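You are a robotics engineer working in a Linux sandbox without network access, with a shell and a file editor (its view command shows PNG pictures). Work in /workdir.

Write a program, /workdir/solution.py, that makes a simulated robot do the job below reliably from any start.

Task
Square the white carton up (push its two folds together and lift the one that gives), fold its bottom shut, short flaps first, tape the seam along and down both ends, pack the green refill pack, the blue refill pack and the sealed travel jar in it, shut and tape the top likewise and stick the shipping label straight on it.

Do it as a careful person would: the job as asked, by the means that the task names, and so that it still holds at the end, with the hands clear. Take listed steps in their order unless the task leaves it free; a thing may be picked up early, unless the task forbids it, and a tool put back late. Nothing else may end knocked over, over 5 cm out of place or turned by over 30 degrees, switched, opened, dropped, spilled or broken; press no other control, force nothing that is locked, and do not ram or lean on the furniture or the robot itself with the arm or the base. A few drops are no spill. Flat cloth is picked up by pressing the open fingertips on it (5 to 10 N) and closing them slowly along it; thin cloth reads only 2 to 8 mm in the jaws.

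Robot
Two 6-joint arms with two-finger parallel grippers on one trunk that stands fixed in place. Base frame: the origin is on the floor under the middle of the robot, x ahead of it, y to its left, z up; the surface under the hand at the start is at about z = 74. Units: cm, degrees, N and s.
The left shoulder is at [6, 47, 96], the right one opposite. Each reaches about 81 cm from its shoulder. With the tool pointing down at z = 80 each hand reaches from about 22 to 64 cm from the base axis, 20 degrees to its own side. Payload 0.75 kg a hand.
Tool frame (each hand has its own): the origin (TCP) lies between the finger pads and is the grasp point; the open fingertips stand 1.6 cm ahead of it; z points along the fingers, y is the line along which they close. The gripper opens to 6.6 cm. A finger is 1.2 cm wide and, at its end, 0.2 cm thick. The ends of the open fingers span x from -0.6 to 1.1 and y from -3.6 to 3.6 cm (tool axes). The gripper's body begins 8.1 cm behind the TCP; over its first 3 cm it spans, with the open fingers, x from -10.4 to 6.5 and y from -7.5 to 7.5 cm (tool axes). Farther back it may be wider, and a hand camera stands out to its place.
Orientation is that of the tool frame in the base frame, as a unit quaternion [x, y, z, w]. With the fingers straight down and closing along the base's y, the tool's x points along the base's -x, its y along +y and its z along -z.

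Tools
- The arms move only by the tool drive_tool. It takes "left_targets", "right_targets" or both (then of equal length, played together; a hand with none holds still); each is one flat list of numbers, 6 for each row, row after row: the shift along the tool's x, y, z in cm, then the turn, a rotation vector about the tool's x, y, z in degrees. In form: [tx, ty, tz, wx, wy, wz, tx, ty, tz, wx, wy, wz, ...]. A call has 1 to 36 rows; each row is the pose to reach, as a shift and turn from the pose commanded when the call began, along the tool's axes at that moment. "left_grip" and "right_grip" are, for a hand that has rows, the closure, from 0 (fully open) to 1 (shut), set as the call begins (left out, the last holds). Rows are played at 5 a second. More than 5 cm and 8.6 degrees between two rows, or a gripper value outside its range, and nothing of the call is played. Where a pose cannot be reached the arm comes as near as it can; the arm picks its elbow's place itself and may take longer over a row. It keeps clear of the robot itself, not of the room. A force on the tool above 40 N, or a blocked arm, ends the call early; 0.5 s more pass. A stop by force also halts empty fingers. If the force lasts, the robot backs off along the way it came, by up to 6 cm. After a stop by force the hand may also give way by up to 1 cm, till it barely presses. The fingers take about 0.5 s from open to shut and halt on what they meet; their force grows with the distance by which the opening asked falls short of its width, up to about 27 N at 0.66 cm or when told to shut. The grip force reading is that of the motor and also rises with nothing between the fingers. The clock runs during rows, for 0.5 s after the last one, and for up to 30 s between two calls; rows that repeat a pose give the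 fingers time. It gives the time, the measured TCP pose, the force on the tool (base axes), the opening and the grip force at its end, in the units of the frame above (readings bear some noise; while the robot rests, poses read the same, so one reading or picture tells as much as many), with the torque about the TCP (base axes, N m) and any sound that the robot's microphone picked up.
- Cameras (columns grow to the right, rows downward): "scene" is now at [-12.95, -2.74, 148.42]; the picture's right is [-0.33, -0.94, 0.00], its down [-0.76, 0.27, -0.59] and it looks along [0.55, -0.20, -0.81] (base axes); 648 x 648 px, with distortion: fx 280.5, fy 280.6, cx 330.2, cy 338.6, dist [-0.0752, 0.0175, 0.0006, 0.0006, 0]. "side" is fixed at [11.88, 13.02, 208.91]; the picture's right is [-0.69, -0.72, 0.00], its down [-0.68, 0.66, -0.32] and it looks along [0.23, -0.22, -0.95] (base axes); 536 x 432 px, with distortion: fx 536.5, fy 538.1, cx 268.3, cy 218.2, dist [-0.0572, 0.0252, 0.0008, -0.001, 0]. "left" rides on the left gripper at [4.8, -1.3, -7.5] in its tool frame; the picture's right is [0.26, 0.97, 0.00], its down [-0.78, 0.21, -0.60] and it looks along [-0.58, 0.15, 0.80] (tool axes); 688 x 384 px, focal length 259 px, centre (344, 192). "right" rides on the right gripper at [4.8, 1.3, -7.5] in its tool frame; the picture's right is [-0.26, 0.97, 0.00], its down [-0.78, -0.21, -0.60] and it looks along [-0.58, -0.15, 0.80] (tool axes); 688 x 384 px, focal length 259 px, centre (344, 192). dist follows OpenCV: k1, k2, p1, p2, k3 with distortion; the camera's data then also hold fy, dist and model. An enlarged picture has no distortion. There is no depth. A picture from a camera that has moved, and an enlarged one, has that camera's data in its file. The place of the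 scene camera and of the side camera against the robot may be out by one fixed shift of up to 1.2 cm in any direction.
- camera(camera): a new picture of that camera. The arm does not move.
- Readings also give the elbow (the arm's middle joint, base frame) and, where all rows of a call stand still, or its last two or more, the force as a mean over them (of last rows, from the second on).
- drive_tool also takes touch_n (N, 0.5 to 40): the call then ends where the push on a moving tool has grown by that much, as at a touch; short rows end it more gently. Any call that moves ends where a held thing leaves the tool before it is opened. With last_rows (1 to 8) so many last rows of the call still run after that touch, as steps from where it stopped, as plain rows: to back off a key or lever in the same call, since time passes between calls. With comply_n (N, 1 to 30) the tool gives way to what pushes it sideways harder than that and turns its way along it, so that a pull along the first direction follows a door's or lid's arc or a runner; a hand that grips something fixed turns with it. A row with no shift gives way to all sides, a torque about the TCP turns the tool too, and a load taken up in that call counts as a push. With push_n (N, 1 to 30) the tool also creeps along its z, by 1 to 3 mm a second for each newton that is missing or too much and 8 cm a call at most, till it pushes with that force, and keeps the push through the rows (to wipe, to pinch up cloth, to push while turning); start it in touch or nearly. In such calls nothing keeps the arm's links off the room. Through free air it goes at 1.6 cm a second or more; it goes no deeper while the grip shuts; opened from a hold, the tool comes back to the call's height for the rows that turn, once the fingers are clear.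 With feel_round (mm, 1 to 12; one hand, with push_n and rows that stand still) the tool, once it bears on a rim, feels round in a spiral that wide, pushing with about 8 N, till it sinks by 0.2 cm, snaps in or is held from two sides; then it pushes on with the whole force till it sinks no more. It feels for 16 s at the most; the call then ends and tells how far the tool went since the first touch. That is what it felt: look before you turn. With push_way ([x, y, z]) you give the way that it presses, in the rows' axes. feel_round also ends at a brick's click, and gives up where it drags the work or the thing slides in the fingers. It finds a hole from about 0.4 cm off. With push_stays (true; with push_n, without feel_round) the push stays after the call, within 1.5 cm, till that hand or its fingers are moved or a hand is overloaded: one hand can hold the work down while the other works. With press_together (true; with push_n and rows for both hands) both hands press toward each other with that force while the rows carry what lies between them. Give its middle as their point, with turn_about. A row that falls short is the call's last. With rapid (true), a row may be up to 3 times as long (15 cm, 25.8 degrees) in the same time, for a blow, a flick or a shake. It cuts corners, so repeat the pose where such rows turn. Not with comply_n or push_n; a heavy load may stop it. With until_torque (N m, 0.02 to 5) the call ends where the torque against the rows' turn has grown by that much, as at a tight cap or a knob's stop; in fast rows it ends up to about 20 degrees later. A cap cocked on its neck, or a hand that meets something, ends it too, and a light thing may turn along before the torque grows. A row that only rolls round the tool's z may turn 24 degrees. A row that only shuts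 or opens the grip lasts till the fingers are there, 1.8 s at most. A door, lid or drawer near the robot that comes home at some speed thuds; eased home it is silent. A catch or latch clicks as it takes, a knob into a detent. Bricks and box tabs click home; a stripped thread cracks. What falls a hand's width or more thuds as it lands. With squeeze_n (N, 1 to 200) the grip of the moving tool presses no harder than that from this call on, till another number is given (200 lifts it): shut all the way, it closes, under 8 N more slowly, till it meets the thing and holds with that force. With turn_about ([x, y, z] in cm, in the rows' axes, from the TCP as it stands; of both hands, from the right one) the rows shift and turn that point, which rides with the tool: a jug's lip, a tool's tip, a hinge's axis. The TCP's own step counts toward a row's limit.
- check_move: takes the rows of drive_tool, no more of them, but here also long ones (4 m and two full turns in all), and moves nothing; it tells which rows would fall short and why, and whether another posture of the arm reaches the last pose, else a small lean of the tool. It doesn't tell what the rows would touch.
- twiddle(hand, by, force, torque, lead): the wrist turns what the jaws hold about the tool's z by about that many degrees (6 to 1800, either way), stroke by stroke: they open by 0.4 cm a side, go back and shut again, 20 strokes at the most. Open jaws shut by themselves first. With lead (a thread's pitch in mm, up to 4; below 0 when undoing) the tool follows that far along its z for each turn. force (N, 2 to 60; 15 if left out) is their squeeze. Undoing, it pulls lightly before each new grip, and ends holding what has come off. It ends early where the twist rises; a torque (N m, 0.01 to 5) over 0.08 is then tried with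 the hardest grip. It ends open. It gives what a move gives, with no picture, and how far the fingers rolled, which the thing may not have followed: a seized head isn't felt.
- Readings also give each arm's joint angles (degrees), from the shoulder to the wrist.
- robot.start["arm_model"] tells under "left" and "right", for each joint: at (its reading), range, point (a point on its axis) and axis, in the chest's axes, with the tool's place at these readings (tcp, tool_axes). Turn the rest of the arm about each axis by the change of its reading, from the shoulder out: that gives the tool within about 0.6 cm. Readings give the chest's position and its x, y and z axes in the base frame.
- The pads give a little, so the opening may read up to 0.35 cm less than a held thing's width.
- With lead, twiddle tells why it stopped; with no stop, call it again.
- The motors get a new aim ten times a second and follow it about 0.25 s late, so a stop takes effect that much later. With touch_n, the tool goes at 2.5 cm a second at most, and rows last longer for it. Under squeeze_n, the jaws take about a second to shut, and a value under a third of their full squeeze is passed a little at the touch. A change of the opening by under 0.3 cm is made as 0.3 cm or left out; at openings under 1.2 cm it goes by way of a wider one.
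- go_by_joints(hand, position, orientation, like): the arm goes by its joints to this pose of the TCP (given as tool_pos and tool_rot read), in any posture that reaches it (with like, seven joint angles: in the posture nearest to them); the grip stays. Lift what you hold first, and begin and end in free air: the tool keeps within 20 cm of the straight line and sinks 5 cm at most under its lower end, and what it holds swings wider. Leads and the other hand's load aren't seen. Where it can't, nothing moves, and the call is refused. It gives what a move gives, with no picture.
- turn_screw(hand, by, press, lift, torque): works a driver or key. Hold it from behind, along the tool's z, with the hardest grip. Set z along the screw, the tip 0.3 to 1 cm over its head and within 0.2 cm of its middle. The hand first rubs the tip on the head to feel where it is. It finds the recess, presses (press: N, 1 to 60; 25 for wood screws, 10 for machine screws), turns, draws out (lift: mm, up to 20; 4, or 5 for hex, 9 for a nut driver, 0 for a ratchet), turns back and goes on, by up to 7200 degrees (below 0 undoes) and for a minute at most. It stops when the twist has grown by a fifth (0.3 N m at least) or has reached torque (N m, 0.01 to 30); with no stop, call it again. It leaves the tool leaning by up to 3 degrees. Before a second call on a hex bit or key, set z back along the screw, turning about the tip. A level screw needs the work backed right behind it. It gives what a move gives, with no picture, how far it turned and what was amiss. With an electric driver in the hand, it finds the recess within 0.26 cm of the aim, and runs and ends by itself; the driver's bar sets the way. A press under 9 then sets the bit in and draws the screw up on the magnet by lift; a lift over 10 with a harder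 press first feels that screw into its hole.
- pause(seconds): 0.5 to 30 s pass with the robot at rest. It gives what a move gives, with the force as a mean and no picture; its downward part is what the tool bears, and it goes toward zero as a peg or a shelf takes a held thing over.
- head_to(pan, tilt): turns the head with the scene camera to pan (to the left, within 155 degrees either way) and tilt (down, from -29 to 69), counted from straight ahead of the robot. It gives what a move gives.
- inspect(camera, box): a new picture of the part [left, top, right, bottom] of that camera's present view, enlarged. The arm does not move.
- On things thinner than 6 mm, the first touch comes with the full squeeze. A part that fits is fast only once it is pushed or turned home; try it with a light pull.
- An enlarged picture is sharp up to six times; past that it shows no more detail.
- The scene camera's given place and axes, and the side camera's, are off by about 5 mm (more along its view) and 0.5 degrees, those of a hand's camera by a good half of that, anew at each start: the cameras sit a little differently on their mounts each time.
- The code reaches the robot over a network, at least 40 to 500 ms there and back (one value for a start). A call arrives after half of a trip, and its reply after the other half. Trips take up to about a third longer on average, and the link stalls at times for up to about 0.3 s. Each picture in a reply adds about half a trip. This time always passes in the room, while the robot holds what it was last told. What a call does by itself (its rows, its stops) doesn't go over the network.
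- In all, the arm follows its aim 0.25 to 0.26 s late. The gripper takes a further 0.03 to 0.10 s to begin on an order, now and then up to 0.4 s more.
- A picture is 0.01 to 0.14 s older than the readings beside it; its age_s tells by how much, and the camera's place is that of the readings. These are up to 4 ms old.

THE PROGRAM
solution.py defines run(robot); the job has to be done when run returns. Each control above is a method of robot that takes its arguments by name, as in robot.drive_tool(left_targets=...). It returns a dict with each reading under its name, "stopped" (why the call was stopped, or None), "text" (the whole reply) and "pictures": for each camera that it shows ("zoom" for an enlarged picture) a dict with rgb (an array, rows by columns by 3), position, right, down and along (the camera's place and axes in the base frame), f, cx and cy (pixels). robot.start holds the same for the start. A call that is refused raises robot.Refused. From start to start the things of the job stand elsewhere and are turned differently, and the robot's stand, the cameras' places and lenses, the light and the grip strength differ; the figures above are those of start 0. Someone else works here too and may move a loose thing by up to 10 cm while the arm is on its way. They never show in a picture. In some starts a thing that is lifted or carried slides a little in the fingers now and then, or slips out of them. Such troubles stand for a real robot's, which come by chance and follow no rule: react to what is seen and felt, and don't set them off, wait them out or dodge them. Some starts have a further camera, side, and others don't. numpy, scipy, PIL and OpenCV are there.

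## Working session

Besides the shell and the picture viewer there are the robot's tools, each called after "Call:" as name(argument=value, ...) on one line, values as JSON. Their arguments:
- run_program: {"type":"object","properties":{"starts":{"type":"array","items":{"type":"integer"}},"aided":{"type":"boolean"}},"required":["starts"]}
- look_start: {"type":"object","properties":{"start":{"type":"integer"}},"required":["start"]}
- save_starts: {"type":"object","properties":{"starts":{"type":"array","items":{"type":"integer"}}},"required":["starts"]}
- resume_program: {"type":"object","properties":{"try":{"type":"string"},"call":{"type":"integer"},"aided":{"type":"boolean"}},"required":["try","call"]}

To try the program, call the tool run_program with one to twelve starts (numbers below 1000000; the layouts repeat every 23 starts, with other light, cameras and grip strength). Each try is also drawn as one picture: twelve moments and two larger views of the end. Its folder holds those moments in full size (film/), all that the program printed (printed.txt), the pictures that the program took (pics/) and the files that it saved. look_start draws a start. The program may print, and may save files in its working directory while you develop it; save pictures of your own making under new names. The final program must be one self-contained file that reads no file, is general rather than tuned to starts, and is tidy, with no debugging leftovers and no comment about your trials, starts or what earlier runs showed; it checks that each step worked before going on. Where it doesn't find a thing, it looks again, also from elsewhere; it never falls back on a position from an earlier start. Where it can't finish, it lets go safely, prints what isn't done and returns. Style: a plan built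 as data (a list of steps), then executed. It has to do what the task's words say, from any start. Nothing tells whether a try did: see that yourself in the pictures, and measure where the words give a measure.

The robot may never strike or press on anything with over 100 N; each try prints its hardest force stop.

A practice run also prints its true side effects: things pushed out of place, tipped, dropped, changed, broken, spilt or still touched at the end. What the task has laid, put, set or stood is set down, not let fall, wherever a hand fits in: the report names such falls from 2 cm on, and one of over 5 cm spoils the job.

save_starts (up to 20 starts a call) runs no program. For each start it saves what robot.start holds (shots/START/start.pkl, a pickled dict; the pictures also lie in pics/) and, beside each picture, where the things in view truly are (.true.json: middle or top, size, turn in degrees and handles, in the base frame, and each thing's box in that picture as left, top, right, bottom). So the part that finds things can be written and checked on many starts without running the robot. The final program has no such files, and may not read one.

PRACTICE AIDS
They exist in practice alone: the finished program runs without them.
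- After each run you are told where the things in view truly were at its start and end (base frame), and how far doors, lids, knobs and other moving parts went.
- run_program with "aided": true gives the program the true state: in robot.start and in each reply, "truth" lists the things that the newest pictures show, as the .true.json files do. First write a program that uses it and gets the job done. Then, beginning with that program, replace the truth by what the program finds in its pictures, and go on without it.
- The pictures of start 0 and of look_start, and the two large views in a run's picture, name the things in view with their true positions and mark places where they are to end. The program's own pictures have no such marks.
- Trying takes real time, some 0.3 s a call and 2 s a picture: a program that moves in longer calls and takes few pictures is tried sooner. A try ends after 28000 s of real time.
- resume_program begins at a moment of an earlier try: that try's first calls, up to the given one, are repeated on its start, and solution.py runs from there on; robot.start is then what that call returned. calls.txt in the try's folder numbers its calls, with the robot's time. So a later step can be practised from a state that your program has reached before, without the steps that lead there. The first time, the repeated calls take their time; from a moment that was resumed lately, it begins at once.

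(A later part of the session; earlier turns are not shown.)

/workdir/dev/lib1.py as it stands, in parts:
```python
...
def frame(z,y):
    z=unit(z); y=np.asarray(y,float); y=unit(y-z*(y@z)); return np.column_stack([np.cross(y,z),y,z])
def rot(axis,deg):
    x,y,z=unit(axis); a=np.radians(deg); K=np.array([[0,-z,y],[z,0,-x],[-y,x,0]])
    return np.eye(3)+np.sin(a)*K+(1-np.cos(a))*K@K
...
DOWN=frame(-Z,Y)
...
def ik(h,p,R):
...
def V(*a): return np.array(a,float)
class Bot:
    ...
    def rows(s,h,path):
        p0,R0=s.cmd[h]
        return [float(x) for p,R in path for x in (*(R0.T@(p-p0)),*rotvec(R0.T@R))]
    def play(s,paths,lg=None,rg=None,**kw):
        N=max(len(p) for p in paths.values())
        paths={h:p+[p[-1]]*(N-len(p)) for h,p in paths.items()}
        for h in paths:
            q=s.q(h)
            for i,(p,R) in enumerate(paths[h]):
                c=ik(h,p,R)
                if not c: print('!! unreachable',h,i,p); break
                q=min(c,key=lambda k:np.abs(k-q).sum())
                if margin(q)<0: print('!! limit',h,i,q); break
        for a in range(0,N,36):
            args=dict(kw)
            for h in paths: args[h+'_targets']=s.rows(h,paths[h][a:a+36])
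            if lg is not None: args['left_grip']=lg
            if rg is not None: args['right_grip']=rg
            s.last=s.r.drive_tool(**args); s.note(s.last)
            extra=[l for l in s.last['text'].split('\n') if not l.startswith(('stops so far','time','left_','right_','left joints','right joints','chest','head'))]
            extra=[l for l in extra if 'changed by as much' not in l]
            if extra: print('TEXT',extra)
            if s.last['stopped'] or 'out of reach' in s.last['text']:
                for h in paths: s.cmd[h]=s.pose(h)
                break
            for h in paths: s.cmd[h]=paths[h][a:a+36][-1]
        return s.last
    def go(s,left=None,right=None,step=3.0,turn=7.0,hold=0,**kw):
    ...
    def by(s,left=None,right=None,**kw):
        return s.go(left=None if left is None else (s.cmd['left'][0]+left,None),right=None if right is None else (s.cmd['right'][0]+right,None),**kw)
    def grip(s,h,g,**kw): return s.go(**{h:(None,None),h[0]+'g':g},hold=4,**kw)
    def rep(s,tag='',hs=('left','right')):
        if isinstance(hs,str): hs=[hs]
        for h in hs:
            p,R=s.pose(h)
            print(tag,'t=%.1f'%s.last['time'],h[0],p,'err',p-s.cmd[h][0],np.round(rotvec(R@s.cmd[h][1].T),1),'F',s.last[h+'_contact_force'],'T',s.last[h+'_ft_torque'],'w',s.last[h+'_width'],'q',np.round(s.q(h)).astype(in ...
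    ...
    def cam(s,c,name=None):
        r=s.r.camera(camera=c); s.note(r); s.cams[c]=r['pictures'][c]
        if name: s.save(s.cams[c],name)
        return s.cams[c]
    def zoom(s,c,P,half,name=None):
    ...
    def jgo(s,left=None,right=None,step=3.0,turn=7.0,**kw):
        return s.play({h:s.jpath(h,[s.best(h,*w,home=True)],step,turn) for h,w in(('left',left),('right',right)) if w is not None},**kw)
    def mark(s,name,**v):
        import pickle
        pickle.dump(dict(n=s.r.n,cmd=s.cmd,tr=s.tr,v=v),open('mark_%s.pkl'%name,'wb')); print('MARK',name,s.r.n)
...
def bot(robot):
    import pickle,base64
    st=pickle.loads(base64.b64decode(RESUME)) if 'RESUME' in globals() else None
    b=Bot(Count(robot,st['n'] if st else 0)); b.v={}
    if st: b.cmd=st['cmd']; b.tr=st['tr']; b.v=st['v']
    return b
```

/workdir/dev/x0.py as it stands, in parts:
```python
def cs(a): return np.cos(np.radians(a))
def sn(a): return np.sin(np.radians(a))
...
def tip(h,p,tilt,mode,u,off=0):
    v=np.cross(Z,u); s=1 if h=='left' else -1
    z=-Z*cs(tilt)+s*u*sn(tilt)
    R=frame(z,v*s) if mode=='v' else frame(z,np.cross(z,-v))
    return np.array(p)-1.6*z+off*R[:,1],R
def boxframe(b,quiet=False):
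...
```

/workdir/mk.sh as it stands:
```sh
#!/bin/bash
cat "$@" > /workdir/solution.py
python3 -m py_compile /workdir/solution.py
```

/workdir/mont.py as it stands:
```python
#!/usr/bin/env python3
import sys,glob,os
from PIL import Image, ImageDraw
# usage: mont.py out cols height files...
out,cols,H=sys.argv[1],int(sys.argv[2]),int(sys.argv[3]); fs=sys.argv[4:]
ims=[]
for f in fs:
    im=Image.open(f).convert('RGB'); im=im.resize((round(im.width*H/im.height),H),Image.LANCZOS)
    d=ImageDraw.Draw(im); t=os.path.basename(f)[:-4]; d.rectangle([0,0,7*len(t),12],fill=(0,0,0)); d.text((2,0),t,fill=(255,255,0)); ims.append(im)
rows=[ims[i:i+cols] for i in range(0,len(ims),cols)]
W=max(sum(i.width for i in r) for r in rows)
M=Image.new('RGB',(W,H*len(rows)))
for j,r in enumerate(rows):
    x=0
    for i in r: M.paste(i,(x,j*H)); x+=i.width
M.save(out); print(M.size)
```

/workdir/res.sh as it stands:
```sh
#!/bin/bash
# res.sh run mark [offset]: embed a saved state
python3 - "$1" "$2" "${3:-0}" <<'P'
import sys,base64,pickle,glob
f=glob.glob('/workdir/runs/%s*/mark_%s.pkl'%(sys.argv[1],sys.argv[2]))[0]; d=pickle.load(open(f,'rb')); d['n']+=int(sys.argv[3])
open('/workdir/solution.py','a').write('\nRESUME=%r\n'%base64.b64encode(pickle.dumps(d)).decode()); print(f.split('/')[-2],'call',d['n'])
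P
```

View /workdir/tmp/m.png

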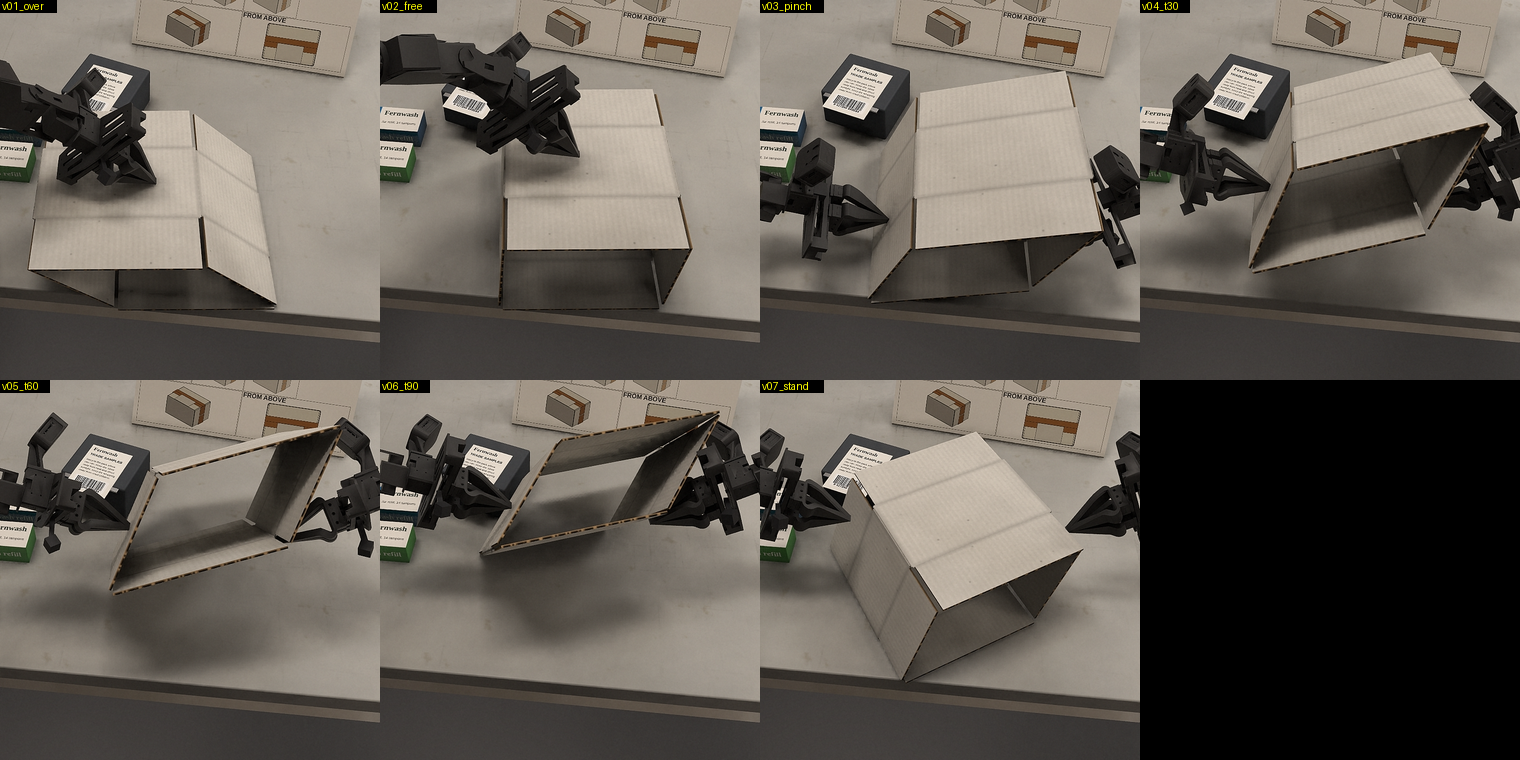

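```bash
cd /workdir; cat > dev/e17.py <<'E'
def run(robot):
    b=bot(robot); b.cam('scene')
    M,u,v=boxframe(b)
    def look(n): b.zoom('scene',M+Z*7,28,n); return boxframe(b)
    b.by(left=-u*22+Z*5)
    G=M-v*11.3+Z*7.4; R=frame(v,-Z); print([ik('right',G,frame(v,s*Z)) for s in(1,-1)],R[:,0])
    R=frame(v,Z)
    b.jgo(right=(G-v*7+Z*10,R),rg=0.2); b.go(right=(G-v*7,R)); b.go(right=(G,R),step=1.5,hold=1); b.grip('right',1); b.rep('g','right'); look('grip')
    for a,dv,z in((20,2,8),(45,6,14),(70,12,16),(90,17,16),(110,17,16)):
        b.go(right=(G+v*dv+Z*z,rot(u,-a)@R),step=1.5,turn=5,hold=3); look('p%d'%a)
    b.go(right=(G+v*17+Z*16,rot(u,-100)@R),step=1.5,turn=5,hold=3); look('p100')
    b.mark('hang',G=G,R=R,u=u,v=v)
    for z in(13,11,10):
        b.go(right=(G+v*17+Z*z,rot(u,-100)@R),step=1); b.rep('d','right'); look('z%d'%z)
    b.grip('right',0.3); b.by(right=Z*8); look('stand'); b.mark('stand')
E
./mk.sh dev/lib1.py dev/gun0.py dev/x0.py dev/e17.py; ./res.sh 031 square
```

```text
031_start16 call 150
```

Call:
resume_program(try="031_start16", call=150, aided=true)

```text
start 16: the program ran to its end; ended at 218 s after 64 calls; force stops 0; side effects: none; picture: runs/032_start16/film.png
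truly, at the start (base frame, cm): white carton middle [40.5, -11.3, 74.2], turned -81.0 degrees; refill pack middle [32.1, 13.5, 76.0], turned -77.0 degrees; white carton inside top [35.1, -12.2, 81.8], turned -81.0 degrees; refill pack middle [44.0, 13.0, 76.0], turned -51.0 degrees; sealed travel jar middle [36.9, 30.3, 79.1], turned 163.0 degrees; shipping label middle [58.4, 15.1, 81.5], turned -108.0 degrees; white carton left bottom flap middle [30.6, -9.3, 74.8], turned to 0.0 degrees (shut 90.0, open 0.0); white carton front bottom flap middle [30.7, -12.8, 74.2], turned to 0.0 degrees (shut 90.0, open 0.0); white carton left wall middle [40.0, -7.8, 74.8], turned to 2.0 degrees (shut 90.0, open 0.0); white carton back bottom flap middle [33.0, -27.6, 75.1], turned to 0.0 degrees (shut 90.0, open 0.0); white carton back wall middle [42.8, -26.1, 75.1], turned to 178.0 degrees (shut 90.0, open 0.0); white carton left top flap middle [49.3, -6.4, 74.8], turned to 0.0 degrees (shut 90.0, open 0.0); white carton front top flap middle [50.3, -9.8, 74.2], turned to 0.0 degrees (shut 90.0, open 0.0); white carton back top flap middle [52.6, -24.6, 75.1], turned to 0.0 degrees (shut 90.0, open 0.0)
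truly, at the end (base frame, cm): white carton middle [37.9, -2.4, 74.2], turned -84.0 degrees; refill pack middle [46.2, 30.3, 76.0], turned -90.0 degrees; refill pack middle [54.0, 30.2, 76.0], turned -90.0 degrees; sealed travel jar middle [38.9, 35.2, 79.1], turned 164.0 degrees; shipping label middle [58.4, 15.1, 81.5], turned -108.0 degrees; white carton back bottom flap middle [28.2, -4.5, 89.5], turned to 0.1 degrees (shut 90.0, open 0.0); white carton back wall middle [38.1, -3.5, 89.5], turned to 94.2 degrees (shut 90.0, open 0.0); white carton back top flap middle [47.9, -2.4, 89.5], turned to 0.1 degrees (shut 90.0, open 0.0); white carton left wall middle [36.8, 8.2, 81.9], turned to 85.8 degrees (shut 90.0, open 0.0); white carton left bottom flap middle [27.4, 7.2, 81.9], turned to 0.0 degrees (shut 90.0, open 0.0); white carton right bottom flap middle [29.7, -15.1, 81.8], turned to -0.0 degrees (shut 90.0, open 0.0); white carton left top flap middle [46.3, 9.2, 81.9], turned to 0.0 degrees (shut 90.0, open 0.0); white carton right wall middle [39.2, -14.1, 81.8], turned to 85.8 degrees (shut 90.0, open 0.0); white carton front bottom flap middle [28.1, -3.4, 74.2], turned to 0.3 degrees (shut 90.0, open 0.0); white carton right top flap middle [48.6, -13.1, 81.8], turned to -0.1 degrees (shut 90.0, open 0.0); white carton front top flap middle [47.8, -1.3, 74.2], turned to 0.2 degrees (shut 90.0, open 0.0)
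truly, parts that move: white carton left bottom flap turns from 90 (shut) to 0 (open) degrees: 0 at the start, 0 to 0 on the way, 0 at the end; white carton front bottom flap turns from 90 (shut) to 0 (open) degrees: 0 at the start, 0 to 0.3 on the way, 0.3 at the end; white carton left wall turns from 90 (shut) to 0 (open) degrees: 2 at the start, 2 to 135 on the way, 85.8 at the end; white carton back bottom flap turns from 90 (shut) to 0 (open) degrees: 0 at the start, 0 to 0.1 on the way, 0.1 at the end; white carton back wall turns from 90 (shut) to 0 (open) degrees: 178 at the start, 45 to 178 on the way, 94.2 at the end; white carton left top flap turns from 90 (shut) to 0 (open) degrees: 0 at the start, 0 to 0 on the way, 0 at the end; white carton front top flap turns from 90 (shut) to 0 (open) degrees: 0 at the start, 0 to 0.2 on the way, 0.2 at the end; white carton back top flap turns from 90 (shut) to 0 (open) degrees: 0 at the start, 0 to 0.1 on the way, 0.1 at the end
and out of reach, approached as far as the arm can: row 1 (row 1: joint 6 at its end (1 is at the shoulder); short by 1.0 cm and 4.0 degrees)']
    box [38.   -2.95 81.85] u [ 0.11 -0.99  0.  ] yaw -84 v [ 0.99  0.11 -0.  ] {'bbf': 0, 'btf': 0, 'bw': 94, 'fbf': 0, 'ftf': 0, 'lbf': 0, 'ltf': 0, 'lw': 86, 'rbf': 0, 'rtf': 0, 'rw': 86}
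MARK hang 193
!! limit right 0 [ 73.89  18.08  89.36 -49.5   62.31 178.23]
TEXT ['right hand out of reach, approached as far as the arm can: row 1 (row 1: joint 6 at its end (1 is at the shoulder); short by 1.0 cm and 4.0 degrees)']
d t=209.2 r [31.71 -3.75 99.59] err [0. 0. 0.] [0. 0. 0.] F [0.5, 4.9, -2.7] T [-0.2, -0.17, -0.16] w 0.0 q [  76   18   93  -55   62 -175]
    box [38.   -2.95 81.85] u [ 0.11 -0.99  0.  ] yaw -84 v [ 0.99  0.11 -0.  ] {'bbf': 0, 'btf': 0, 'bw': 94, 'fbf': 0, 'ftf': 0, 'lbf': 0, 'ltf': 0, 'lw': 86, 'rbf': 0, 'rtf': 0, 'rw': 86}
!! limit right 0 [ 73.55  18.17  89.48 -48.88  61.79 178.33]
TEXT ['right hand out of reach, approached as far as the arm can: row 1 (row 1: joint 6 at its end (1 is at the shoulder); short by 0.9 cm and 4.0 degrees)']
d t=211.1 r [31.71 -3.73 99.63] err [0. 0. 0.] [0. 0. 0.] F [1.3, 7.5, -2.1] T [-0.19, -0.11, -0.18] w 0.0 q [  76   18   93  -55   62 -175]
    box [38.   -2.95 81.85] u [ 0.11 -0.99  0.  ] yaw -84 v [ 0.99  0.11 -0.  ] {'bbf': 0, 'btf': 0, 'bw': 94, 'fbf': 0, 'ftf': 0, 'lbf': 0, 'ltf': 0, 'lw': 86, 'rbf': 0, 'rtf': 0, 'rw': 86}
!! limit right 0 [ 73.51  18.17  89.52 -48.77  61.65 178.24]
TEXT ['right hand out of reach, approached as far as the arm can: row 1 (row 1: joint 6 at its end (1 is at the shoulder); short by 0.9 cm and 4.0 degrees)']
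d t=213.0 r [31.72 -3.77 99.55] err [0. 0. 0.] [0. 0. 0.] F [-0.5, 1.3, -3.0] T [-0.21, -0.15, -0.18] w 0.0 q [  76   18   93  -55   62 -175]
    box [38.   -2.95 81.85] u [ 0.11 -0.99  0.  ] yaw -84 v [ 0.99  0.11 -0.  ] {'bbf': 0, 'btf': 0, 'bw': 94, 'fbf': 0, 'ftf': 0, 'lbf': 0, 'ltf': 0, 'lw': 86, 'rbf': 0, 'rtf': 0, 'rw': 86}
!! limit right 0 [  75.86   17.55   92.82  -54.77   61.8  -175.04]
!! limit right 0 [  75.86   15.98   89.83  -52.91   64.49 -179.17]
TEXT ['right hand out of reach, approached as far as the arm can: row 1 (row 1: joint 6 at its end (1 is at the shoulder); short by 2.0 cm and 1.0 degrees)']
    box [38.   -2.95 81.85] u [ 0.11 -0.99  0.  ] yaw -84 v [ 0.99  0.11 -0.  ] {'bbf': 0, 'btf': 0, 'bw': 94, 'fbf': 0, 'ftf': 0, 'lbf': 0, 'ltf': 0, 'lw': 86, 'rbf': 0, 'rtf': 0, 'rw': 86}
MARK stand 214
```

```bash
cd /workdir; head -3 runs/032_start16/printed.txt | cut -c1-400; sed -i "s/    R=frame(v,Z)/    R=frame(v,-Z)/" dev/e17.py; sed -i "s/print('!! unreachable',h,i,p); break/raise RuntimeError(('unreachable',h,i,p))/; s/print('!! limit',h,i,q); break/raise RuntimeError(('limit',h,i,q))/" dev/lib1.py; ./mk.sh dev/lib1.py dev/gun0.py dev/x0.py dev/e17.py; ./res.sh 031 square
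```

```text
    box [38.   -2.95 81.85] u [ 0.11 -0.99 -0.  ] yaw -84 v [ 0.99  0.11 -0.  ] {'bbf': 0, 'btf': 0, 'bw': 94, 'fbf': 0, 'ftf': 0, 'lbf': 0, 'ltf': 0, 'lw': 86, 'rbf': 0, 'rtf': 0, 'rw': 86}
[[array([  88.7 ,   41.52,  105.73,  -96.44,   85.88, -122.51]), array([ 88.7 ,  41.52, 105.73,  83.56, -85.88,  57.49])], [array([ 88.7 ,  41.52, 105.73, -96.44,  85.88,  57.49]), array([  88.7 ,   41.52,  105.73,   83.56,  -85.88, -122.51])]] [ 0.11 -0.99  0.  ]
TEXT ["right hand out of reach, approached as far as the arm can: row 4 (row 4: the arm would meet the robot's body; short by 2.0 cm and 0.0 degrees)"]
031_start16 call 150
```

Call:
resume_program(try="031_start16", call=150, aided=true)

```text
start 16: the program crashed; ended at 204 s after 28 calls; force stops 0; side effects: none; picture: runs/033_start16/film.png
truly, at the start (base frame, cm): white carton middle [40.5, -11.3, 74.2], turned -81.0 degrees; refill pack middle [32.1, 13.5, 76.0], turned -77.0 degrees; white carton inside top [35.1, -12.2, 81.8], turned -81.0 degrees; refill pack middle [44.0, 13.0, 76.0], turned -51.0 degrees; sealed travel jar middle [36.9, 30.3, 79.1], turned 163.0 degrees; shipping label middle [58.4, 15.1, 81.5], turned -108.0 degrees; white carton left bottom flap middle [30.6, -9.3, 74.8], turned to 0.0 degrees (shut 90.0, open 0.0); white carton front bottom flap middle [30.7, -12.8, 74.2], turned to 0.0 degrees (shut 90.0, open 0.0); white carton left wall middle [40.0, -7.8, 74.8], turned to 2.0 degrees (shut 90.0, open 0.0); white carton back bottom flap middle [33.0, -27.6, 75.1], turned to 0.0 degrees (shut 90.0, open 0.0); white carton back wall middle [42.8, -26.1, 75.1], turned to 178.0 degrees (shut 90.0, open 0.0); white carton left top flap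 middle [49.3, -6.4, 74.8], turned to 0.0 degrees (shut 90.0, open 0.0); white carton front top flap middle [50.3, -9.8, 74.2], turned to 0.0 degrees (shut 90.0, open 0.0); white carton back top flap middle [52.6, -24.6, 75.1], turned to 0.0 degrees (shut 90.0, open 0.0)
truly, at the end (base frame, cm): white carton middle [37.9, -2.4, 74.2], turned -84.0 degrees; refill pack middle [46.2, 30.3, 76.0], turned -90.0 degrees; refill pack middle [54.0, 30.2, 76.0], turned -90.0 degrees; sealed travel jar middle [38.9, 35.2, 79.1], turned 164.0 degrees; shipping label middle [58.4, 15.1, 81.5], turned -108.0 degrees; white carton back wall middle [38.1, -3.5, 89.5], turned to 94.2 degrees (shut 90.0, open 0.0); white carton back top flap middle [47.9, -2.4, 89.5], turned to 0.1 degrees (shut 90.0, open 0.0); white carton back bottom flap middle [28.2, -4.5, 89.5], turned to 0.1 degrees (shut 90.0, open 0.0); white carton left wall middle [36.8, 8.2, 81.9], turned to 85.8 degrees (shut 90.0, open 0.0); white carton left bottom flap middle [27.4, 7.2, 81.9], turned to 0.0 degrees (shut 90.0, open 0.0); white carton left top flap middle [46.3, 9.2, 81.9], turned to 0.0 degrees (shut 90.0, open 0.0); white carton right wall middle [39.2, -14.1, 81.8], turned to 85.8 degrees (shut 90.0, open 0.0); white carton right top flap middle [48.6, -13.1, 81.8], turned to -0.1 degrees (shut 90.0, open 0.0); white carton right bottom flap middle [29.7, -15.1, 81.8], turned to -0.0 degrees (shut 90.0, open 0.0); white carton front top flap middle [47.8, -1.3, 74.2], turned to 0.2 degrees (shut 90.0, open 0.0); white carton front bottom flap middle [28.1, -3.4, 74.2], turned to 0.3 degrees (shut 90.0, open 0.0)
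truly, parts that move: white carton left bottom flap turns from 90 (shut) to 0 (open) degrees: 0 at the start, 0 to 0 on the way, 0 at the end; white carton front bottom flap turns from 90 (shut) to 0 (open) degrees: 0 at the start, 0 to 0.3 on the way, 0.3 at the end; white carton left wall turns from 90 (shut) to 0 (open) degrees: 2 at the start, 2 to 85.8 on the way, 85.8 at the end; white carton back bottom flap turns from 90 (shut) to 0 (open) degrees: 0 at the start, 0 to 0.1 on the way, 0.1 at the end; white carton back wall turns from 90 (shut) to 0 (open) degrees: 178 at the start, 94.2 to 178 on the way, 94.2 at the end; white carton left top flap turns from 90 (shut) to 0 (open) degrees: 0 at the start, 0 to 0 on the way, 0 at the end; white carton front top flap turns from 90 (shut) to 0 (open) degrees: 0 at the start, 0 to 0.2 on the way, 0.2 at the end; white carton back top flap turns from 90 (shut) to 0 (open) degrees: 0 at the start, 0 to 0.1 on the way, 0.1 at the end
    box [38.   -2.95 81.85] u [ 0.11 -0.99 -0.  ] yaw -84 v [ 0.99  0.11 -0.  ] {'bbf': 0, 'btf': 0, 'bw': 94, 'fbf': 0, 'ftf': 0, 'lbf': 0, 'ltf': 0, 'lw': 86, 'rbf': 0, 'rtf': 0, 'rw': 86}
[[array([  88.7 ,   41.52,  105.73,  -96.44,   85.88, -122.51]), array([ 88.7 ,  41.52, 105.73,  83.56, -85.88,  57.49])], [array([ 88.7 ,  41.52, 105.73, -96.44,  85.88,  57.49]), array([  88.7 ,   41.52,  105.73,   83.56,  -85.88, -122.51])]] [ 0.11 -0.99  0.  ]
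TEXT ["right hand out of reach, approached as far as the arm can: row 4 (row 4: the arm would meet the robot's body; short by 2.0 cm and 0.0 degrees)"]
TEXT ["right hand out of reach, approached as far as the arm can: row 1 (row 1: the arm would meet the robot's body; short by 1.3 cm and 0.0 degrees)"]
g t=192.6 r [19.97 -5.2  90.83] err [0.05 0.11 0.03] [ 0.2 -0.3  0.3] F [0.0, -2.3, 4.1] T [-0.03, 0.04, -0.11] w 0.0 q [ 98  38 108 -88  91  55]
    box [38.   -2.95 81.85] u [ 0.11 -0.99 -0.  ] yaw -84 v [ 0.99  0.11 -0.  ] {'bbf': 0, 'btf': 0, 'bw': 94, 'fbf': 0, 'lbf': 0, 'ltf': 0, 'lw': 86, 'rbf': 0, 'rtf': 0, 'rw': 86}
    box [38.   -2.95 81.85] u [ 0.11 -0.99  0.  ] yaw -84 v [ 0.99  0.11 -0.  ] {'bbf': 0, 'btf': 0, 'bw': 94, 'fbf': 0, 'ftf': 0, 'lbf': 0, 'ltf': 0, 'lw': 86, 'rbf': 0, 'rtf': 0, 'rw': 86}
    box [38.   -2.95 81.85] u [ 0.11 -0.99  0.  ] yaw -84 v [ 0.99  0.11 -0.  ] {'bbf': 0, 'btf': 0, 'bw': 94, 'fbf': 0, 'ftf': 0, 'lbf': 0, 'ltf': 0, 'lw': 86, 'rbf': 0, 'rtf': 0, 'rw': 86}
    box [38.   -2.95 81.85] u [ 0.11 -0.99 -0.  ] yaw -84 v [ 0.99  0.11 -0.  ] {'bbf': 0, 'btf': 0, 'bw': 94, 'fbf': 0, 'ftf': 0, 'lbf': 0, 'ltf': 0, 'lw': 86, 'rbf': 0, 'rtf': 0, 'rw': 86}
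Traceback (most recent call last):
  File "solution.py", line 267, in run
    b.go(right=(G+v*dv+Z*z,rot(u,-a)@R),step=1.5,turn=5,hold=3); look('p%d'%a)
    ~~~~^^^^^^^^^^^^^^^^^^^^^^^^^^^^^^^^^^^^^^^^^^^^^^^^^^^^^^^
  File "solution.py", line 99, in go
    return s.play(paths,**kw)
           ~~~~~~^^^^^^^^^^^^
  File "solution.py", line 68, in play
    if not c: raise RuntimeError(('unreachable',h,i,p))
              ^^^^^^^^^^^^^^^^^^^^^^^^^^^^^^^^^^^^^^^^^
RuntimeError: ('unreachable', 'right', 1, array([ 40.68,  -2.65, 105.25]))
```

```bash
cd /workdir; cat > dev/e18.py <<'E'
def run(robot):
    b=bot(robot)
    b.jgo(left=(V(30,45,105),DOWN))
    R=frame(X,-Z); b.jgo(right=(V(40,-20,100),R))
    first=True
    for z in (82,90,100,110,120):
        out=[]
        for y in (-20,-15,-10,-5,0):
            path=[(V(40,y,z),R)]+[(V(x,y,z),R) for x in np.arange(38,13,-1.)]
            r=robot.check_move(right_targets=b.rows('right',path))
            if first: print(r.keys(), r['text'][:900]); first=False
            import re
            m=re.search(r'rows? (\d+)',r['text'])
            out.append((y,path[int(m.group(1))-1][0][0]-20,'body' in r['text']) if m else (y,None))
        print(z,[tuple(float(a) if a is not None else a for a in o) for o in out])
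E
./mk.sh dev/lib1.py dev/gun0.py dev/x0.py dev/e18.py
```

```text
(no output)
```

Call:
run_program(starts=[16])

```text
start 16: the program ran to its end; ended at 11 s after 27 calls; force stops 0; side effects: none; picture: runs/034_start16/film.png
truly, at the start (base frame, cm): white carton middle [40.5, -11.3, 74.2], turned -81.0 degrees; refill pack middle [32.1, 13.5, 76.0], turned -77.0 degrees; white carton inside top [35.1, -12.2, 81.8], turned -81.0 degrees; refill pack middle [44.0, 13.0, 76.0], turned -51.0 degrees; sealed travel jar middle [36.9, 30.3, 79.1], turned 163.0 degrees; shipping label middle [58.4, 15.1, 81.5], turned -108.0 degrees; white carton left bottom flap middle [30.6, -9.3, 74.8], turned to 0.0 degrees (shut 90.0, open 0.0); white carton front bottom flap middle [30.7, -12.8, 74.2], turned to 0.0 degrees (shut 90.0, open 0.0); white carton left wall middle [40.0, -7.8, 74.8], turned to 2.0 degrees (shut 90.0, open 0.0); white carton back bottom flap middle [33.0, -27.6, 75.1], turned to 0.0 degrees (shut 90.0, open 0.0); white carton back wall middle [42.8, -26.1, 75.1], turned to 178.0 degrees (shut 90.0, open 0.0); white carton left top flap middle [49.3, -6.4, 74.8], turned to 0.0 degrees (shut 90.0, open 0.0); white carton front top flap middle [50.3, -9.8, 74.2], turned to 0.0 degrees (shut 90.0, open 0.0); white carton back top flap middle [52.6, -24.6, 75.1], turned to 0.0 degrees (shut 90.0, open 0.0)
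truly, at the end (base frame, cm): white carton middle [40.5, -11.3, 74.2], turned -81.0 degrees; refill pack middle [32.1, 13.5, 76.0], turned -77.0 degrees; white carton inside top [35.1, -12.2, 81.8], turned -81.0 degrees; refill pack middle [44.0, 13.0, 76.0], turned -51.0 degrees; sealed travel jar middle [36.9, 30.3, 79.1], turned 163.0 degrees; shipping label middle [58.4, 15.1, 81.5], turned -108.0 degrees; white carton left wall middle [40.0, -7.8, 74.8], turned to 2.0 degrees (shut 90.0, open 0.0); white carton back wall middle [42.8, -26.1, 75.1], turned to 178.0 degrees (shut 90.0, open 0.0); white carton front bottom flap middle [30.7, -12.8, 74.2], turned to 0.0 degrees (shut 90.0, open 0.0); white carton left bottom flap middle [30.6, -9.3, 74.8], turned to 0.0 degrees (shut 90.0, open 0.0); white carton back bottom flap middle [33.0, -27.6, 75.1], turned to 0.0 degrees (shut 90.0, open 0.0); white carton front top flap middle [50.3, -9.8, 74.2], turned to 0.0 degrees (shut 90.0, open 0.0); white carton left top flap middle [49.3, -6.4, 74.8], turned to 0.0 degrees (shut 90.0, open 0.0); white carton back top flap middle [52.6, -24.6, 75.1], turned to 0.0 degrees (shut 90.0, open 0.0); blue tape gun middle [47.5, -49.7, 76.9], turned 25.0 degrees; label feeder middle [60.9, 14.3, 77.7], turned -108.0 degrees
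truly, parts that move: white carton left bottom flap turns from 90 (shut) to 0 (open) degrees: 0 at the start, 0 to 0 on the way, 0 at the end; white carton front bottom flap turns from 90 (shut) to 0 (open) degrees: 0 at the start, 0 to 0 on the way, 0 at the end; white carton left wall turns from 90 (shut) to 0 (open) degrees: 2 at the start, 2 to 2 on the way, 2 at the end; white carton back bottom flap turns from 90 (shut) to 0 (open) degrees: 0 at the start, 0 to 0 on the way, 0 at the end; white carton back wall turns from 90 (shut) to 0 (open) degrees: 178 at the start, 178 to 178 on the way, 178 at the end; white carton left top flap turns from 90 (shut) to 0 (open) degrees: 0 at the start, 0 to 0 on the way, 0 at the end; white carton front top flap turns from 90 (shut) to 0 (open) degrees: 0 at the start, 0 to 0 on the way, 0 at the end; white carton back top flap turns from 90 (shut) to 0 (open) degrees: 0 at the start, 0 to 0 on the way, 0 at the end
dict_keys(['stopped', 'text', 'right hand would fall short', 'pictures']) right hand would fall short: row 2, 3, 4, 5, 6, 7, 8, 9, 10, 11, 12, 13, 14, 15, 16, 17, 18, 19, 20, 21, 22, 23, 24, 25, 26 (row 2: the arm would meet the robot's body; short by 1.6 cm and 0.0 degrees; no clear posture reaches the last pose from here)
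82 [(-20.0, 18.0, 1.0), (-15.0, 18.0, 1.0), (-10.0, 18.0, 1.0), (-5.0, 18.0, 1.0), (0.0, 18.0, 1.0)]
90 [(-20.0, 7.0, 1.0), (-15.0, 7.0, 1.0), (-10.0, 7.0, 1.0), (-5.0, 7.0, 1.0), (0.0, 6.0, 1.0)]
100 [(-20.0, None), (-15.0, None), (-10.0, None), (-5.0, None), (0.0, None)]
110 [(-20.0, None), (-15.0, None), (-10.0, None), (-5.0, None), (0.0, None)]
120 [(-20.0, None), (-15.0, None), (-10.0, None), (-5.0, None), (0.0, None)]
```

```bash
cd /workdir; cat > dev/e17.py <<'E'
def run(robot):
    b=bot(robot); b.cam('scene')
    M,u,v=boxframe(b)
    M1=V(37,-19,87.5)
    def look(n): b.zoom('scene',(M+M1)/2+Z*4,30,n); return boxframe(b)
    b.by(left=-u*22+Z*5)
    G=M-v*11.3+Z*7.4; a=rot(Z,20)@v; R=rot(np.cross(Z,a),12)@frame(a,-Z)
    b.jgo(right=(G-R[:,2]*7+Z*10,R),rg=0.2); b.go(right=(G-R[:,2]*7,R)); b.go(right=(G,R),step=1.5,hold=1); b.grip('right',1); b.rep('g','right'); look('grip')
    def pose(f,a,up):
        Q=rot(Z,-16*f)@rot(u,-a); return (M+(M1-M)*f+Z*up+Q@(G-M),Q@R)
    for f,a,up in((0.1,20,5),(0.4,45,7),(0.8,70,6),(1,90,5),(1,105,5)):
        b.go(right=pose(f,a,up),step=1.5,turn=5,hold=3); look('p%d'%a)
    b.mark('hang',G=G,R=R,u=u,v=v,M=M,M1=M1)
    for up in(2,0,-1):
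        b.go(right=pose(1,100,up),step=1); b.rep('d','right'); look('z%d'%up)
    b.grip('right',0.3); b.by(right=Z*8); look('stand'); b.mark('stand')
E
./mk.sh dev/lib1.py dev/gun0.py dev/x0.py dev/e17.py; ./res.sh 031 square
```

```text
031_start16 call 150
```

Call:
resume_program(try="031_start16", call=150, aided=true)

```text
start 16: the program ran to its end; ended at 222 s after 59 calls; force stops 0; side effects: none; picture: runs/035_start16/film.png
truly, at the start (base frame, cm): white carton middle [40.5, -11.3, 74.2], turned -81.0 degrees; refill pack middle [32.1, 13.5, 76.0], turned -77.0 degrees; white carton inside top [35.1, -12.2, 81.8], turned -81.0 degrees; refill pack middle [44.0, 13.0, 76.0], turned -51.0 degrees; sealed travel jar middle [36.9, 30.3, 79.1], turned 163.0 degrees; shipping label middle [58.4, 15.1, 81.5], turned -108.0 degrees; white carton left bottom flap middle [30.6, -9.3, 74.8], turned to 0.0 degrees (shut 90.0, open 0.0); white carton front bottom flap middle [30.7, -12.8, 74.2], turned to 0.0 degrees (shut 90.0, open 0.0); white carton left wall middle [40.0, -7.8, 74.8], turned to 2.0 degrees (shut 90.0, open 0.0); white carton back bottom flap middle [33.0, -27.6, 75.1], turned to 0.0 degrees (shut 90.0, open 0.0); white carton back wall middle [42.8, -26.1, 75.1], turned to 178.0 degrees (shut 90.0, open 0.0); white carton left top flap middle [49.3, -6.4, 74.8], turned to 0.0 degrees (shut 90.0, open 0.0); white carton front top flap middle [50.3, -9.8, 74.2], turned to 0.0 degrees (shut 90.0, open 0.0); white carton back top flap middle [52.6, -24.6, 75.1], turned to 0.0 degrees (shut 90.0, open 0.0)
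truly, at the end (base frame, cm): white carton middle [25.7, -15.7, 87.6], turned -97.0 degrees; refill pack middle [46.2, 30.3, 76.0], turned -90.0 degrees; white carton inside top [33.3, -16.7, 93.1], turned -97.0 degrees; refill pack middle [54.0, 30.2, 76.0], turned -90.0 degrees; sealed travel jar middle [38.9, 35.2, 79.1], turned 164.0 degrees; shipping label middle [58.4, 15.1, 81.5], turned -108.0 degrees; white carton back bottom flap middle [39.9, -21.9, 97.5], turned to -1.4 degrees (shut 90.0, open 0.0); white carton back wall middle [39.8, -21.9, 87.6], turned to 106.9 degrees (shut 90.0, open 0.0); white carton left bottom flap middle [34.2, -7.7, 97.1], turned to 0.0 degrees (shut 90.0, open 0.0); white carton right bottom flap middle [31.3, -29.9, 97.1], turned to -0.0 degrees (shut 90.0, open 0.0); white carton front bottom flap middle [25.7, -15.7, 97.5], turned to 0.2 degrees (shut 90.0, open 0.0); white carton left wall middle [34.2, -7.7, 87.6], turned to 73.1 degrees (shut 90.0, open 0.0); white carton right wall middle [31.3, -29.9, 87.6], turned to 73.1 degrees (shut 90.0, open 0.0); white carton back top flap middle [39.8, -21.9, 77.8], turned to 0.5 degrees (shut 90.0, open 0.0); white carton left top flap middle [34.2, -7.7, 78.2], turned to 0.0 degrees (shut 90.0, open 0.0); white carton right top flap middle [31.3, -29.9, 78.2], turned to -0.1 degrees (shut 90.0, open 0.0)
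truly, parts that move: white carton left bottom flap turns from 90 (shut) to 0 (open) degrees: 0 at the start, 0 to 0 on the way, 0 at the end; white carton front bottom flap turns from 90 (shut) to 0 (open) degrees: 0 at the start, 0 to 0.3 on the way, 0.2 at the end; white carton left wall turns from 90 (shut) to 0 (open) degrees: 2 at the start, 2 to 85.8 on the way, 73.1 at the end; white carton back bottom flap turns from 90 (shut) to 0 (open) degrees: 0 at the start, -7.7 to 2 on the way, -1.4 at the end; white carton back wall turns from 90 (shut) to 0 (open) degrees: 178 at the start, 94.2 to 178 on the way, 106.9 at the end; white carton left top flap turns from 90 (shut) to 0 (open) degrees: 0 at the start, 0 to 0 on the way, 0 at the end; white carton front top flap turns from 90 (shut) to 0 (open) degrees: 0 at the start, 0 to 0.2 on the way, 0.2 at the end; white carton back top flap turns from 90 (shut) to 0 (open) degrees: 0 at the start, -2.3 to 0.5 on the way, 0.5 at the end
nd 0.0 degrees)"]
g t=192.5 r [25.66 -4.97 89.1 ] err [-0.01  0.19  0.11] [ 0.9 -0.1  0.1] F [-0.3, -7.6, 6.1] T [0.15, -0.02, 0.19] w 0.48 q [  86   28  124 -111   65   63]
    box [37.95 -2.9  81.9 ] u [ 0.1  -0.99  0.  ] yaw -84 v [ 0.99  0.1  -0.  ] {'bbf': 2, 'btf': 0, 'bw': 94, 'fbf': 0, 'ftf': 0, 'lbf': 0, 'ltf': 0, 'lw': 86, 'rbf': 0, 'rtf': 0, 'rw': 86}
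    box [40.2  -3.85 86.05] u [ 0.09 -0.99  0.12] yaw -85 v [ 0.96  0.06 -0.27] {'bbf': -6, 'btf': 0, 'bw': 108, 'fbf': 0, 'lbf': 0, 'ltf': 0, 'lw': 72, 'rbf': 0, 'rtf': 0, 'rw': 72}
    box [41.55 -8.1  88.6 ] u [ 0.03 -1.    0.09] yaw -88 v [ 0.81 -0.03 -0.59] {'bbf': -7, 'btf': 0, 'bw': 120, 'fbf': 0, 'lbf': 0, 'ltf': 0, 'lw': 60, 'rbf': 0, 'rtf': 0, 'rw': 60}
    box [ 36.8 -15.4  88.9] u [ 0.02 -1.   -0.  ] yaw -89 v [ 0.24 -0.   -0.97] {'bbf': -1, 'btf': 0, 'bw': 114, 'fbf': 0, 'lbf': 0, 'ltf': 0, 'lw': 66, 'rbf': 0, 'rtf': 0, 'rw': 66}
    box [ 35.25 -19.3   88.75] u [-0.07 -1.   -0.01] yaw -94 v [-0.1   0.02 -1.  ] {'bbf': -2, 'btf': 0, 'bw': 109, 'fbf': 0, 'lbf': 0, 'ltf': 0, 'lw': 71, 'rbf': 0, 'rtf': 0, 'rw': 71}
    box [ 35.6 -19.3  89. ] u [-0.08 -1.   -0.  ] yaw -95 v [-0.22  0.02 -0.98] {'bbf': -8, 'btf': -2, 'bw': 109, 'fbf': 0, 'lbf': 0, 'ltf': 0, 'lw': 71, 'rbf': 0, 'rtf': 0, 'rw': 71}
MARK hang 188
d t=212.1 r [ 47.12 -20.38 101.87] err [1.   0.17 2.53] [ 3.9 -2.7 -1. ] F [17.8, 4.6, 29.2] T [-0.1, 0.17, 0.12] w 0.34 q [ 21  28  63  31  93 -60]
    box [ 36.05 -19.3   89.15] u [-0.08 -1.   -0.  ] yaw -95 v [-0.25  0.02 -0.97] {'bbf': -2, 'btf': -2, 'bw': 108, 'fbf': 0, 'lbf': 0, 'ltf': 0, 'lw': 72, 'rbf': 0, 'rtf': 0, 'rw': 72}
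d t=214.3 r [ 47.28 -20.45 100.33] err [1.16 0.1  2.99] [ 3.9 -3.4 -1.2] F [12.5, 1.1, 30.0] T [-0.17, 0.16, 0.16] w 0.28 q [ 21  28  66  31  90 -61]
    box [ 36.6  -19.4   89.25] u [-0.08 -1.   -0.  ] yaw -95 v [-0.28  0.02 -0.96] {'bbf': 1, 'btf': -2, 'bw': 108, 'fbf': 0, 'lbf': 0, 'ltf': 0, 'lw': 72, 'rbf': 0, 'rtf': 0, 'rw': 72}
d t=216.2 r [ 47.32 -20.46  99.54] err [1.2  0.09 3.2 ] [ 3.8 -3.6 -1.4] F [9.8, 0.4, 29.9] T [-0.21, 0.15, 0.14] w 0.31 q [ 21  28  67  31  89 -62]
    box [ 36.8  -19.4   89.25] u [-0.07 -1.   -0.  ] yaw -94 v [-0.29  0.02 -0.96] {'bbf': 2, 'btf': -2, 'bw': 108, 'fbf': 0, 'lbf': 0, 'ltf': 0, 'lw': 72, 'rbf': 0, 'rtf': 0, 'rw': 72}
    box [ 32.75 -18.8   87.6 ] u [-0.13 -0.99 -0.  ] yaw -97 v [-0. -0. -1.] {'bbf': -1, 'btf': 0, 'bw': 107, 'fbf': 0, 'lbf': 0, 'ltf': 0, 'lw': 73, 'rbf': 0, 'rtf': 0, 'rw': 73}
MARK stand 209
```

```bash
cd /workdir; head -4 runs/035_start16/printed.txt | cut -c1-300; ./mont.py tmp/m.png 5 300 runs/035_start16/v*.png
```

```text
    box [38.   -2.95 81.85] u [ 0.11 -0.99 -0.  ] yaw -84 v [ 0.99  0.11 -0.  ] {'bbf': 0, 'btf': 0, 'bw': 94, 'fbf': 0, 'ftf': 0, 'lbf': 0, 'ltf': 0, 'lw': 86, 'rbf': 0, 'rtf': 0, 'rw': 86}
TEXT ["right hand out of reach, approached as far as the arm can: row 5 (row 5: the arm would meet the robot's body; short by 1.1 cm and 0.0 degrees)"]
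g t=192.5 r [25.66 -4.97 89.1 ] err [-0.01  0.19  0.11] [ 0.9 -0.1  0.1] F [-0.3, -7.6, 6.1] T [0.15, -0.02, 0.19] w 0.48 q [  86   28  124 -111   65   63]
    box [37.95 -2.9  81.9 ] u [ 0.1  -0.99  0.  ] yaw -84 v [ 0.99  0.1  -0.  ] {'bbf': 2, 'btf': 0, 'bw': 94, 'fbf': 0, 'ftf': 0, 'lbf': 0, 'ltf': 0, 'lw': 86, 'rbf': 0, 'rtf': 0, 'rw': 86}
(1500, 600)
```

View /workdir/tmp/m.png

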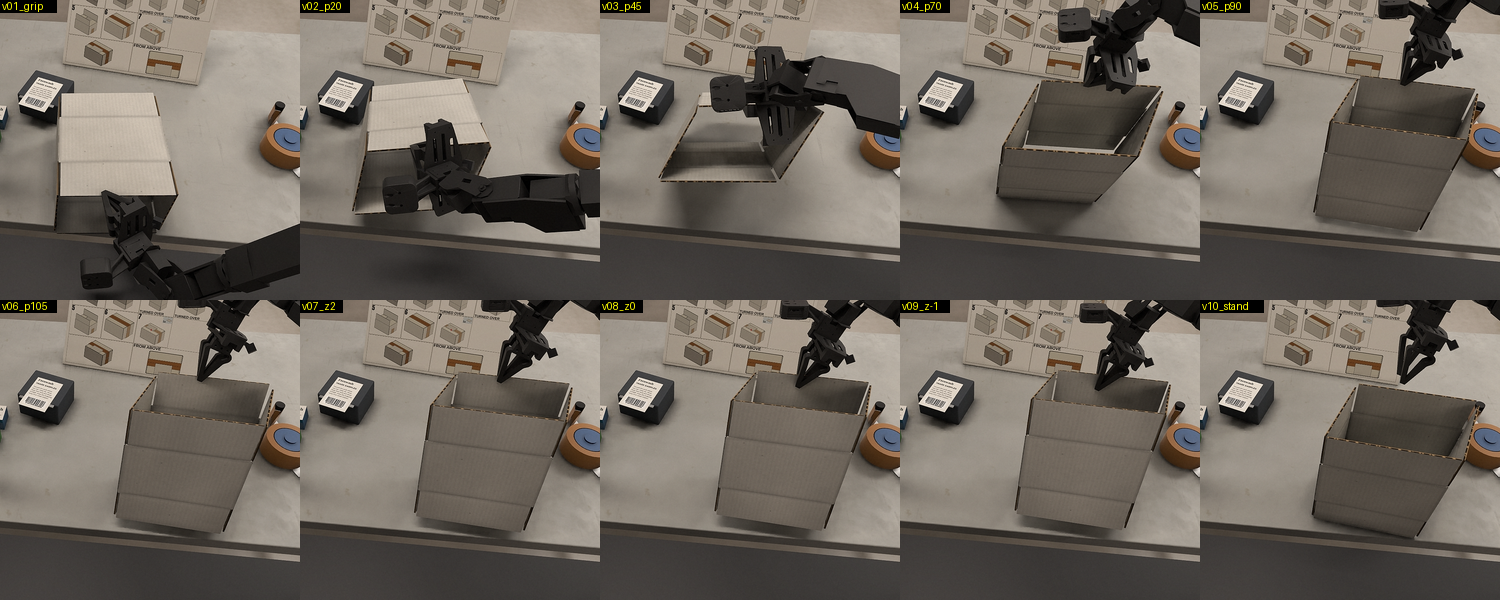

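```bash
cd /workdir; cat > dev/e19.py <<'E'
def run(robot):
    b=bot(robot); b.cam('scene')
    M,u,v=boxframe(b,True)
    M1=V(36,-7,87.5)
    def look(n): b.zoom('scene',(M+M1)/2+Z*4,30,n); return boxframe(b)
    b.by(left=-u*22+Z*5)
    G=M-v*11.3+Z*7.4; a=rot(Z,25)@v; R=rot(np.cross(Z,a),15)@frame(a,-Z)
    b.jgo(right=(G-R[:,2]*5+Z*10,R),rg=0.2); b.go(right=(G-R[:,2]*5,R)); b.go(right=(G,R),step=1.5,hold=1); b.grip('right',1); b.rep('g','right')
    def pose(f,a,up):
        Q=rot(Z,-6*f)@rot(u,-a); return (M+(M1-M)*f+Z*up+Q@(G-M),Q@R)
    b.go(right=pose(0,0,12),step=1.5,hold=2); look('up'); b.rep('g','right')
    b.go(right=[pose(0.5,45,10),pose(1,85,7)],step=1.5,turn=5,hold=2); m,_,w=look('p'); b.rep('g','right')
    a=85+np.degrees(np.arcsin(w[0])); b.go(right=pose(1,a,7),turn=3,hold=2); m,_,w=look('p'); b.rep('g','right')
    b.by(right=-Z*(m[2]-87.5+0.5),step=0.7); look('down'); b.rep('d','right')
    b.grip('right',0.3); b.by(right=Z*8); M,u,v=look('stand'); b.mark('stand')
    w=np.cross(Z,u); H=M+Z*5.6
    def fl(h,al,r=5.5,t=None):
        s=-1 if h=='left' else 1
        p=H+s*u*(10.6-r*sn(al)+0.5*cs(al))+Z*(r*cs(al)+0.5*sn(al))
        return tip(h,p,np.interp(al,[0,90,135],[35,25,8]),'p',u)
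    def both(al,**k): return dict(left=fl('left',al,**k),right=fl('right',al,**k))
    W=both(-30); b.jgo(left=(W['left'][0]+Z*6,W['left'][1]),right=(W['right'][0]+Z*6,W['right'][1]),lg=1,rg=1); b.go(**W)
    for A in((-15,0,15,30),(45,60),(75,90),(105,120),(135,145)):
        W=[both(x) for x in A]; b.go(left=[x['left'] for x in W],right=[x['right'] for x in W],step=1); b.rep('f'); look('f%d'%A[-1])
    b.by(left=Z*14,right=Z*14,step=1.5); look('free'); b.mark('short')
E
./mk.sh dev/lib1.py dev/gun0.py dev/x0.py dev/e19.py; ./res.sh 031 square
```

```text
031_start16 call 150
```

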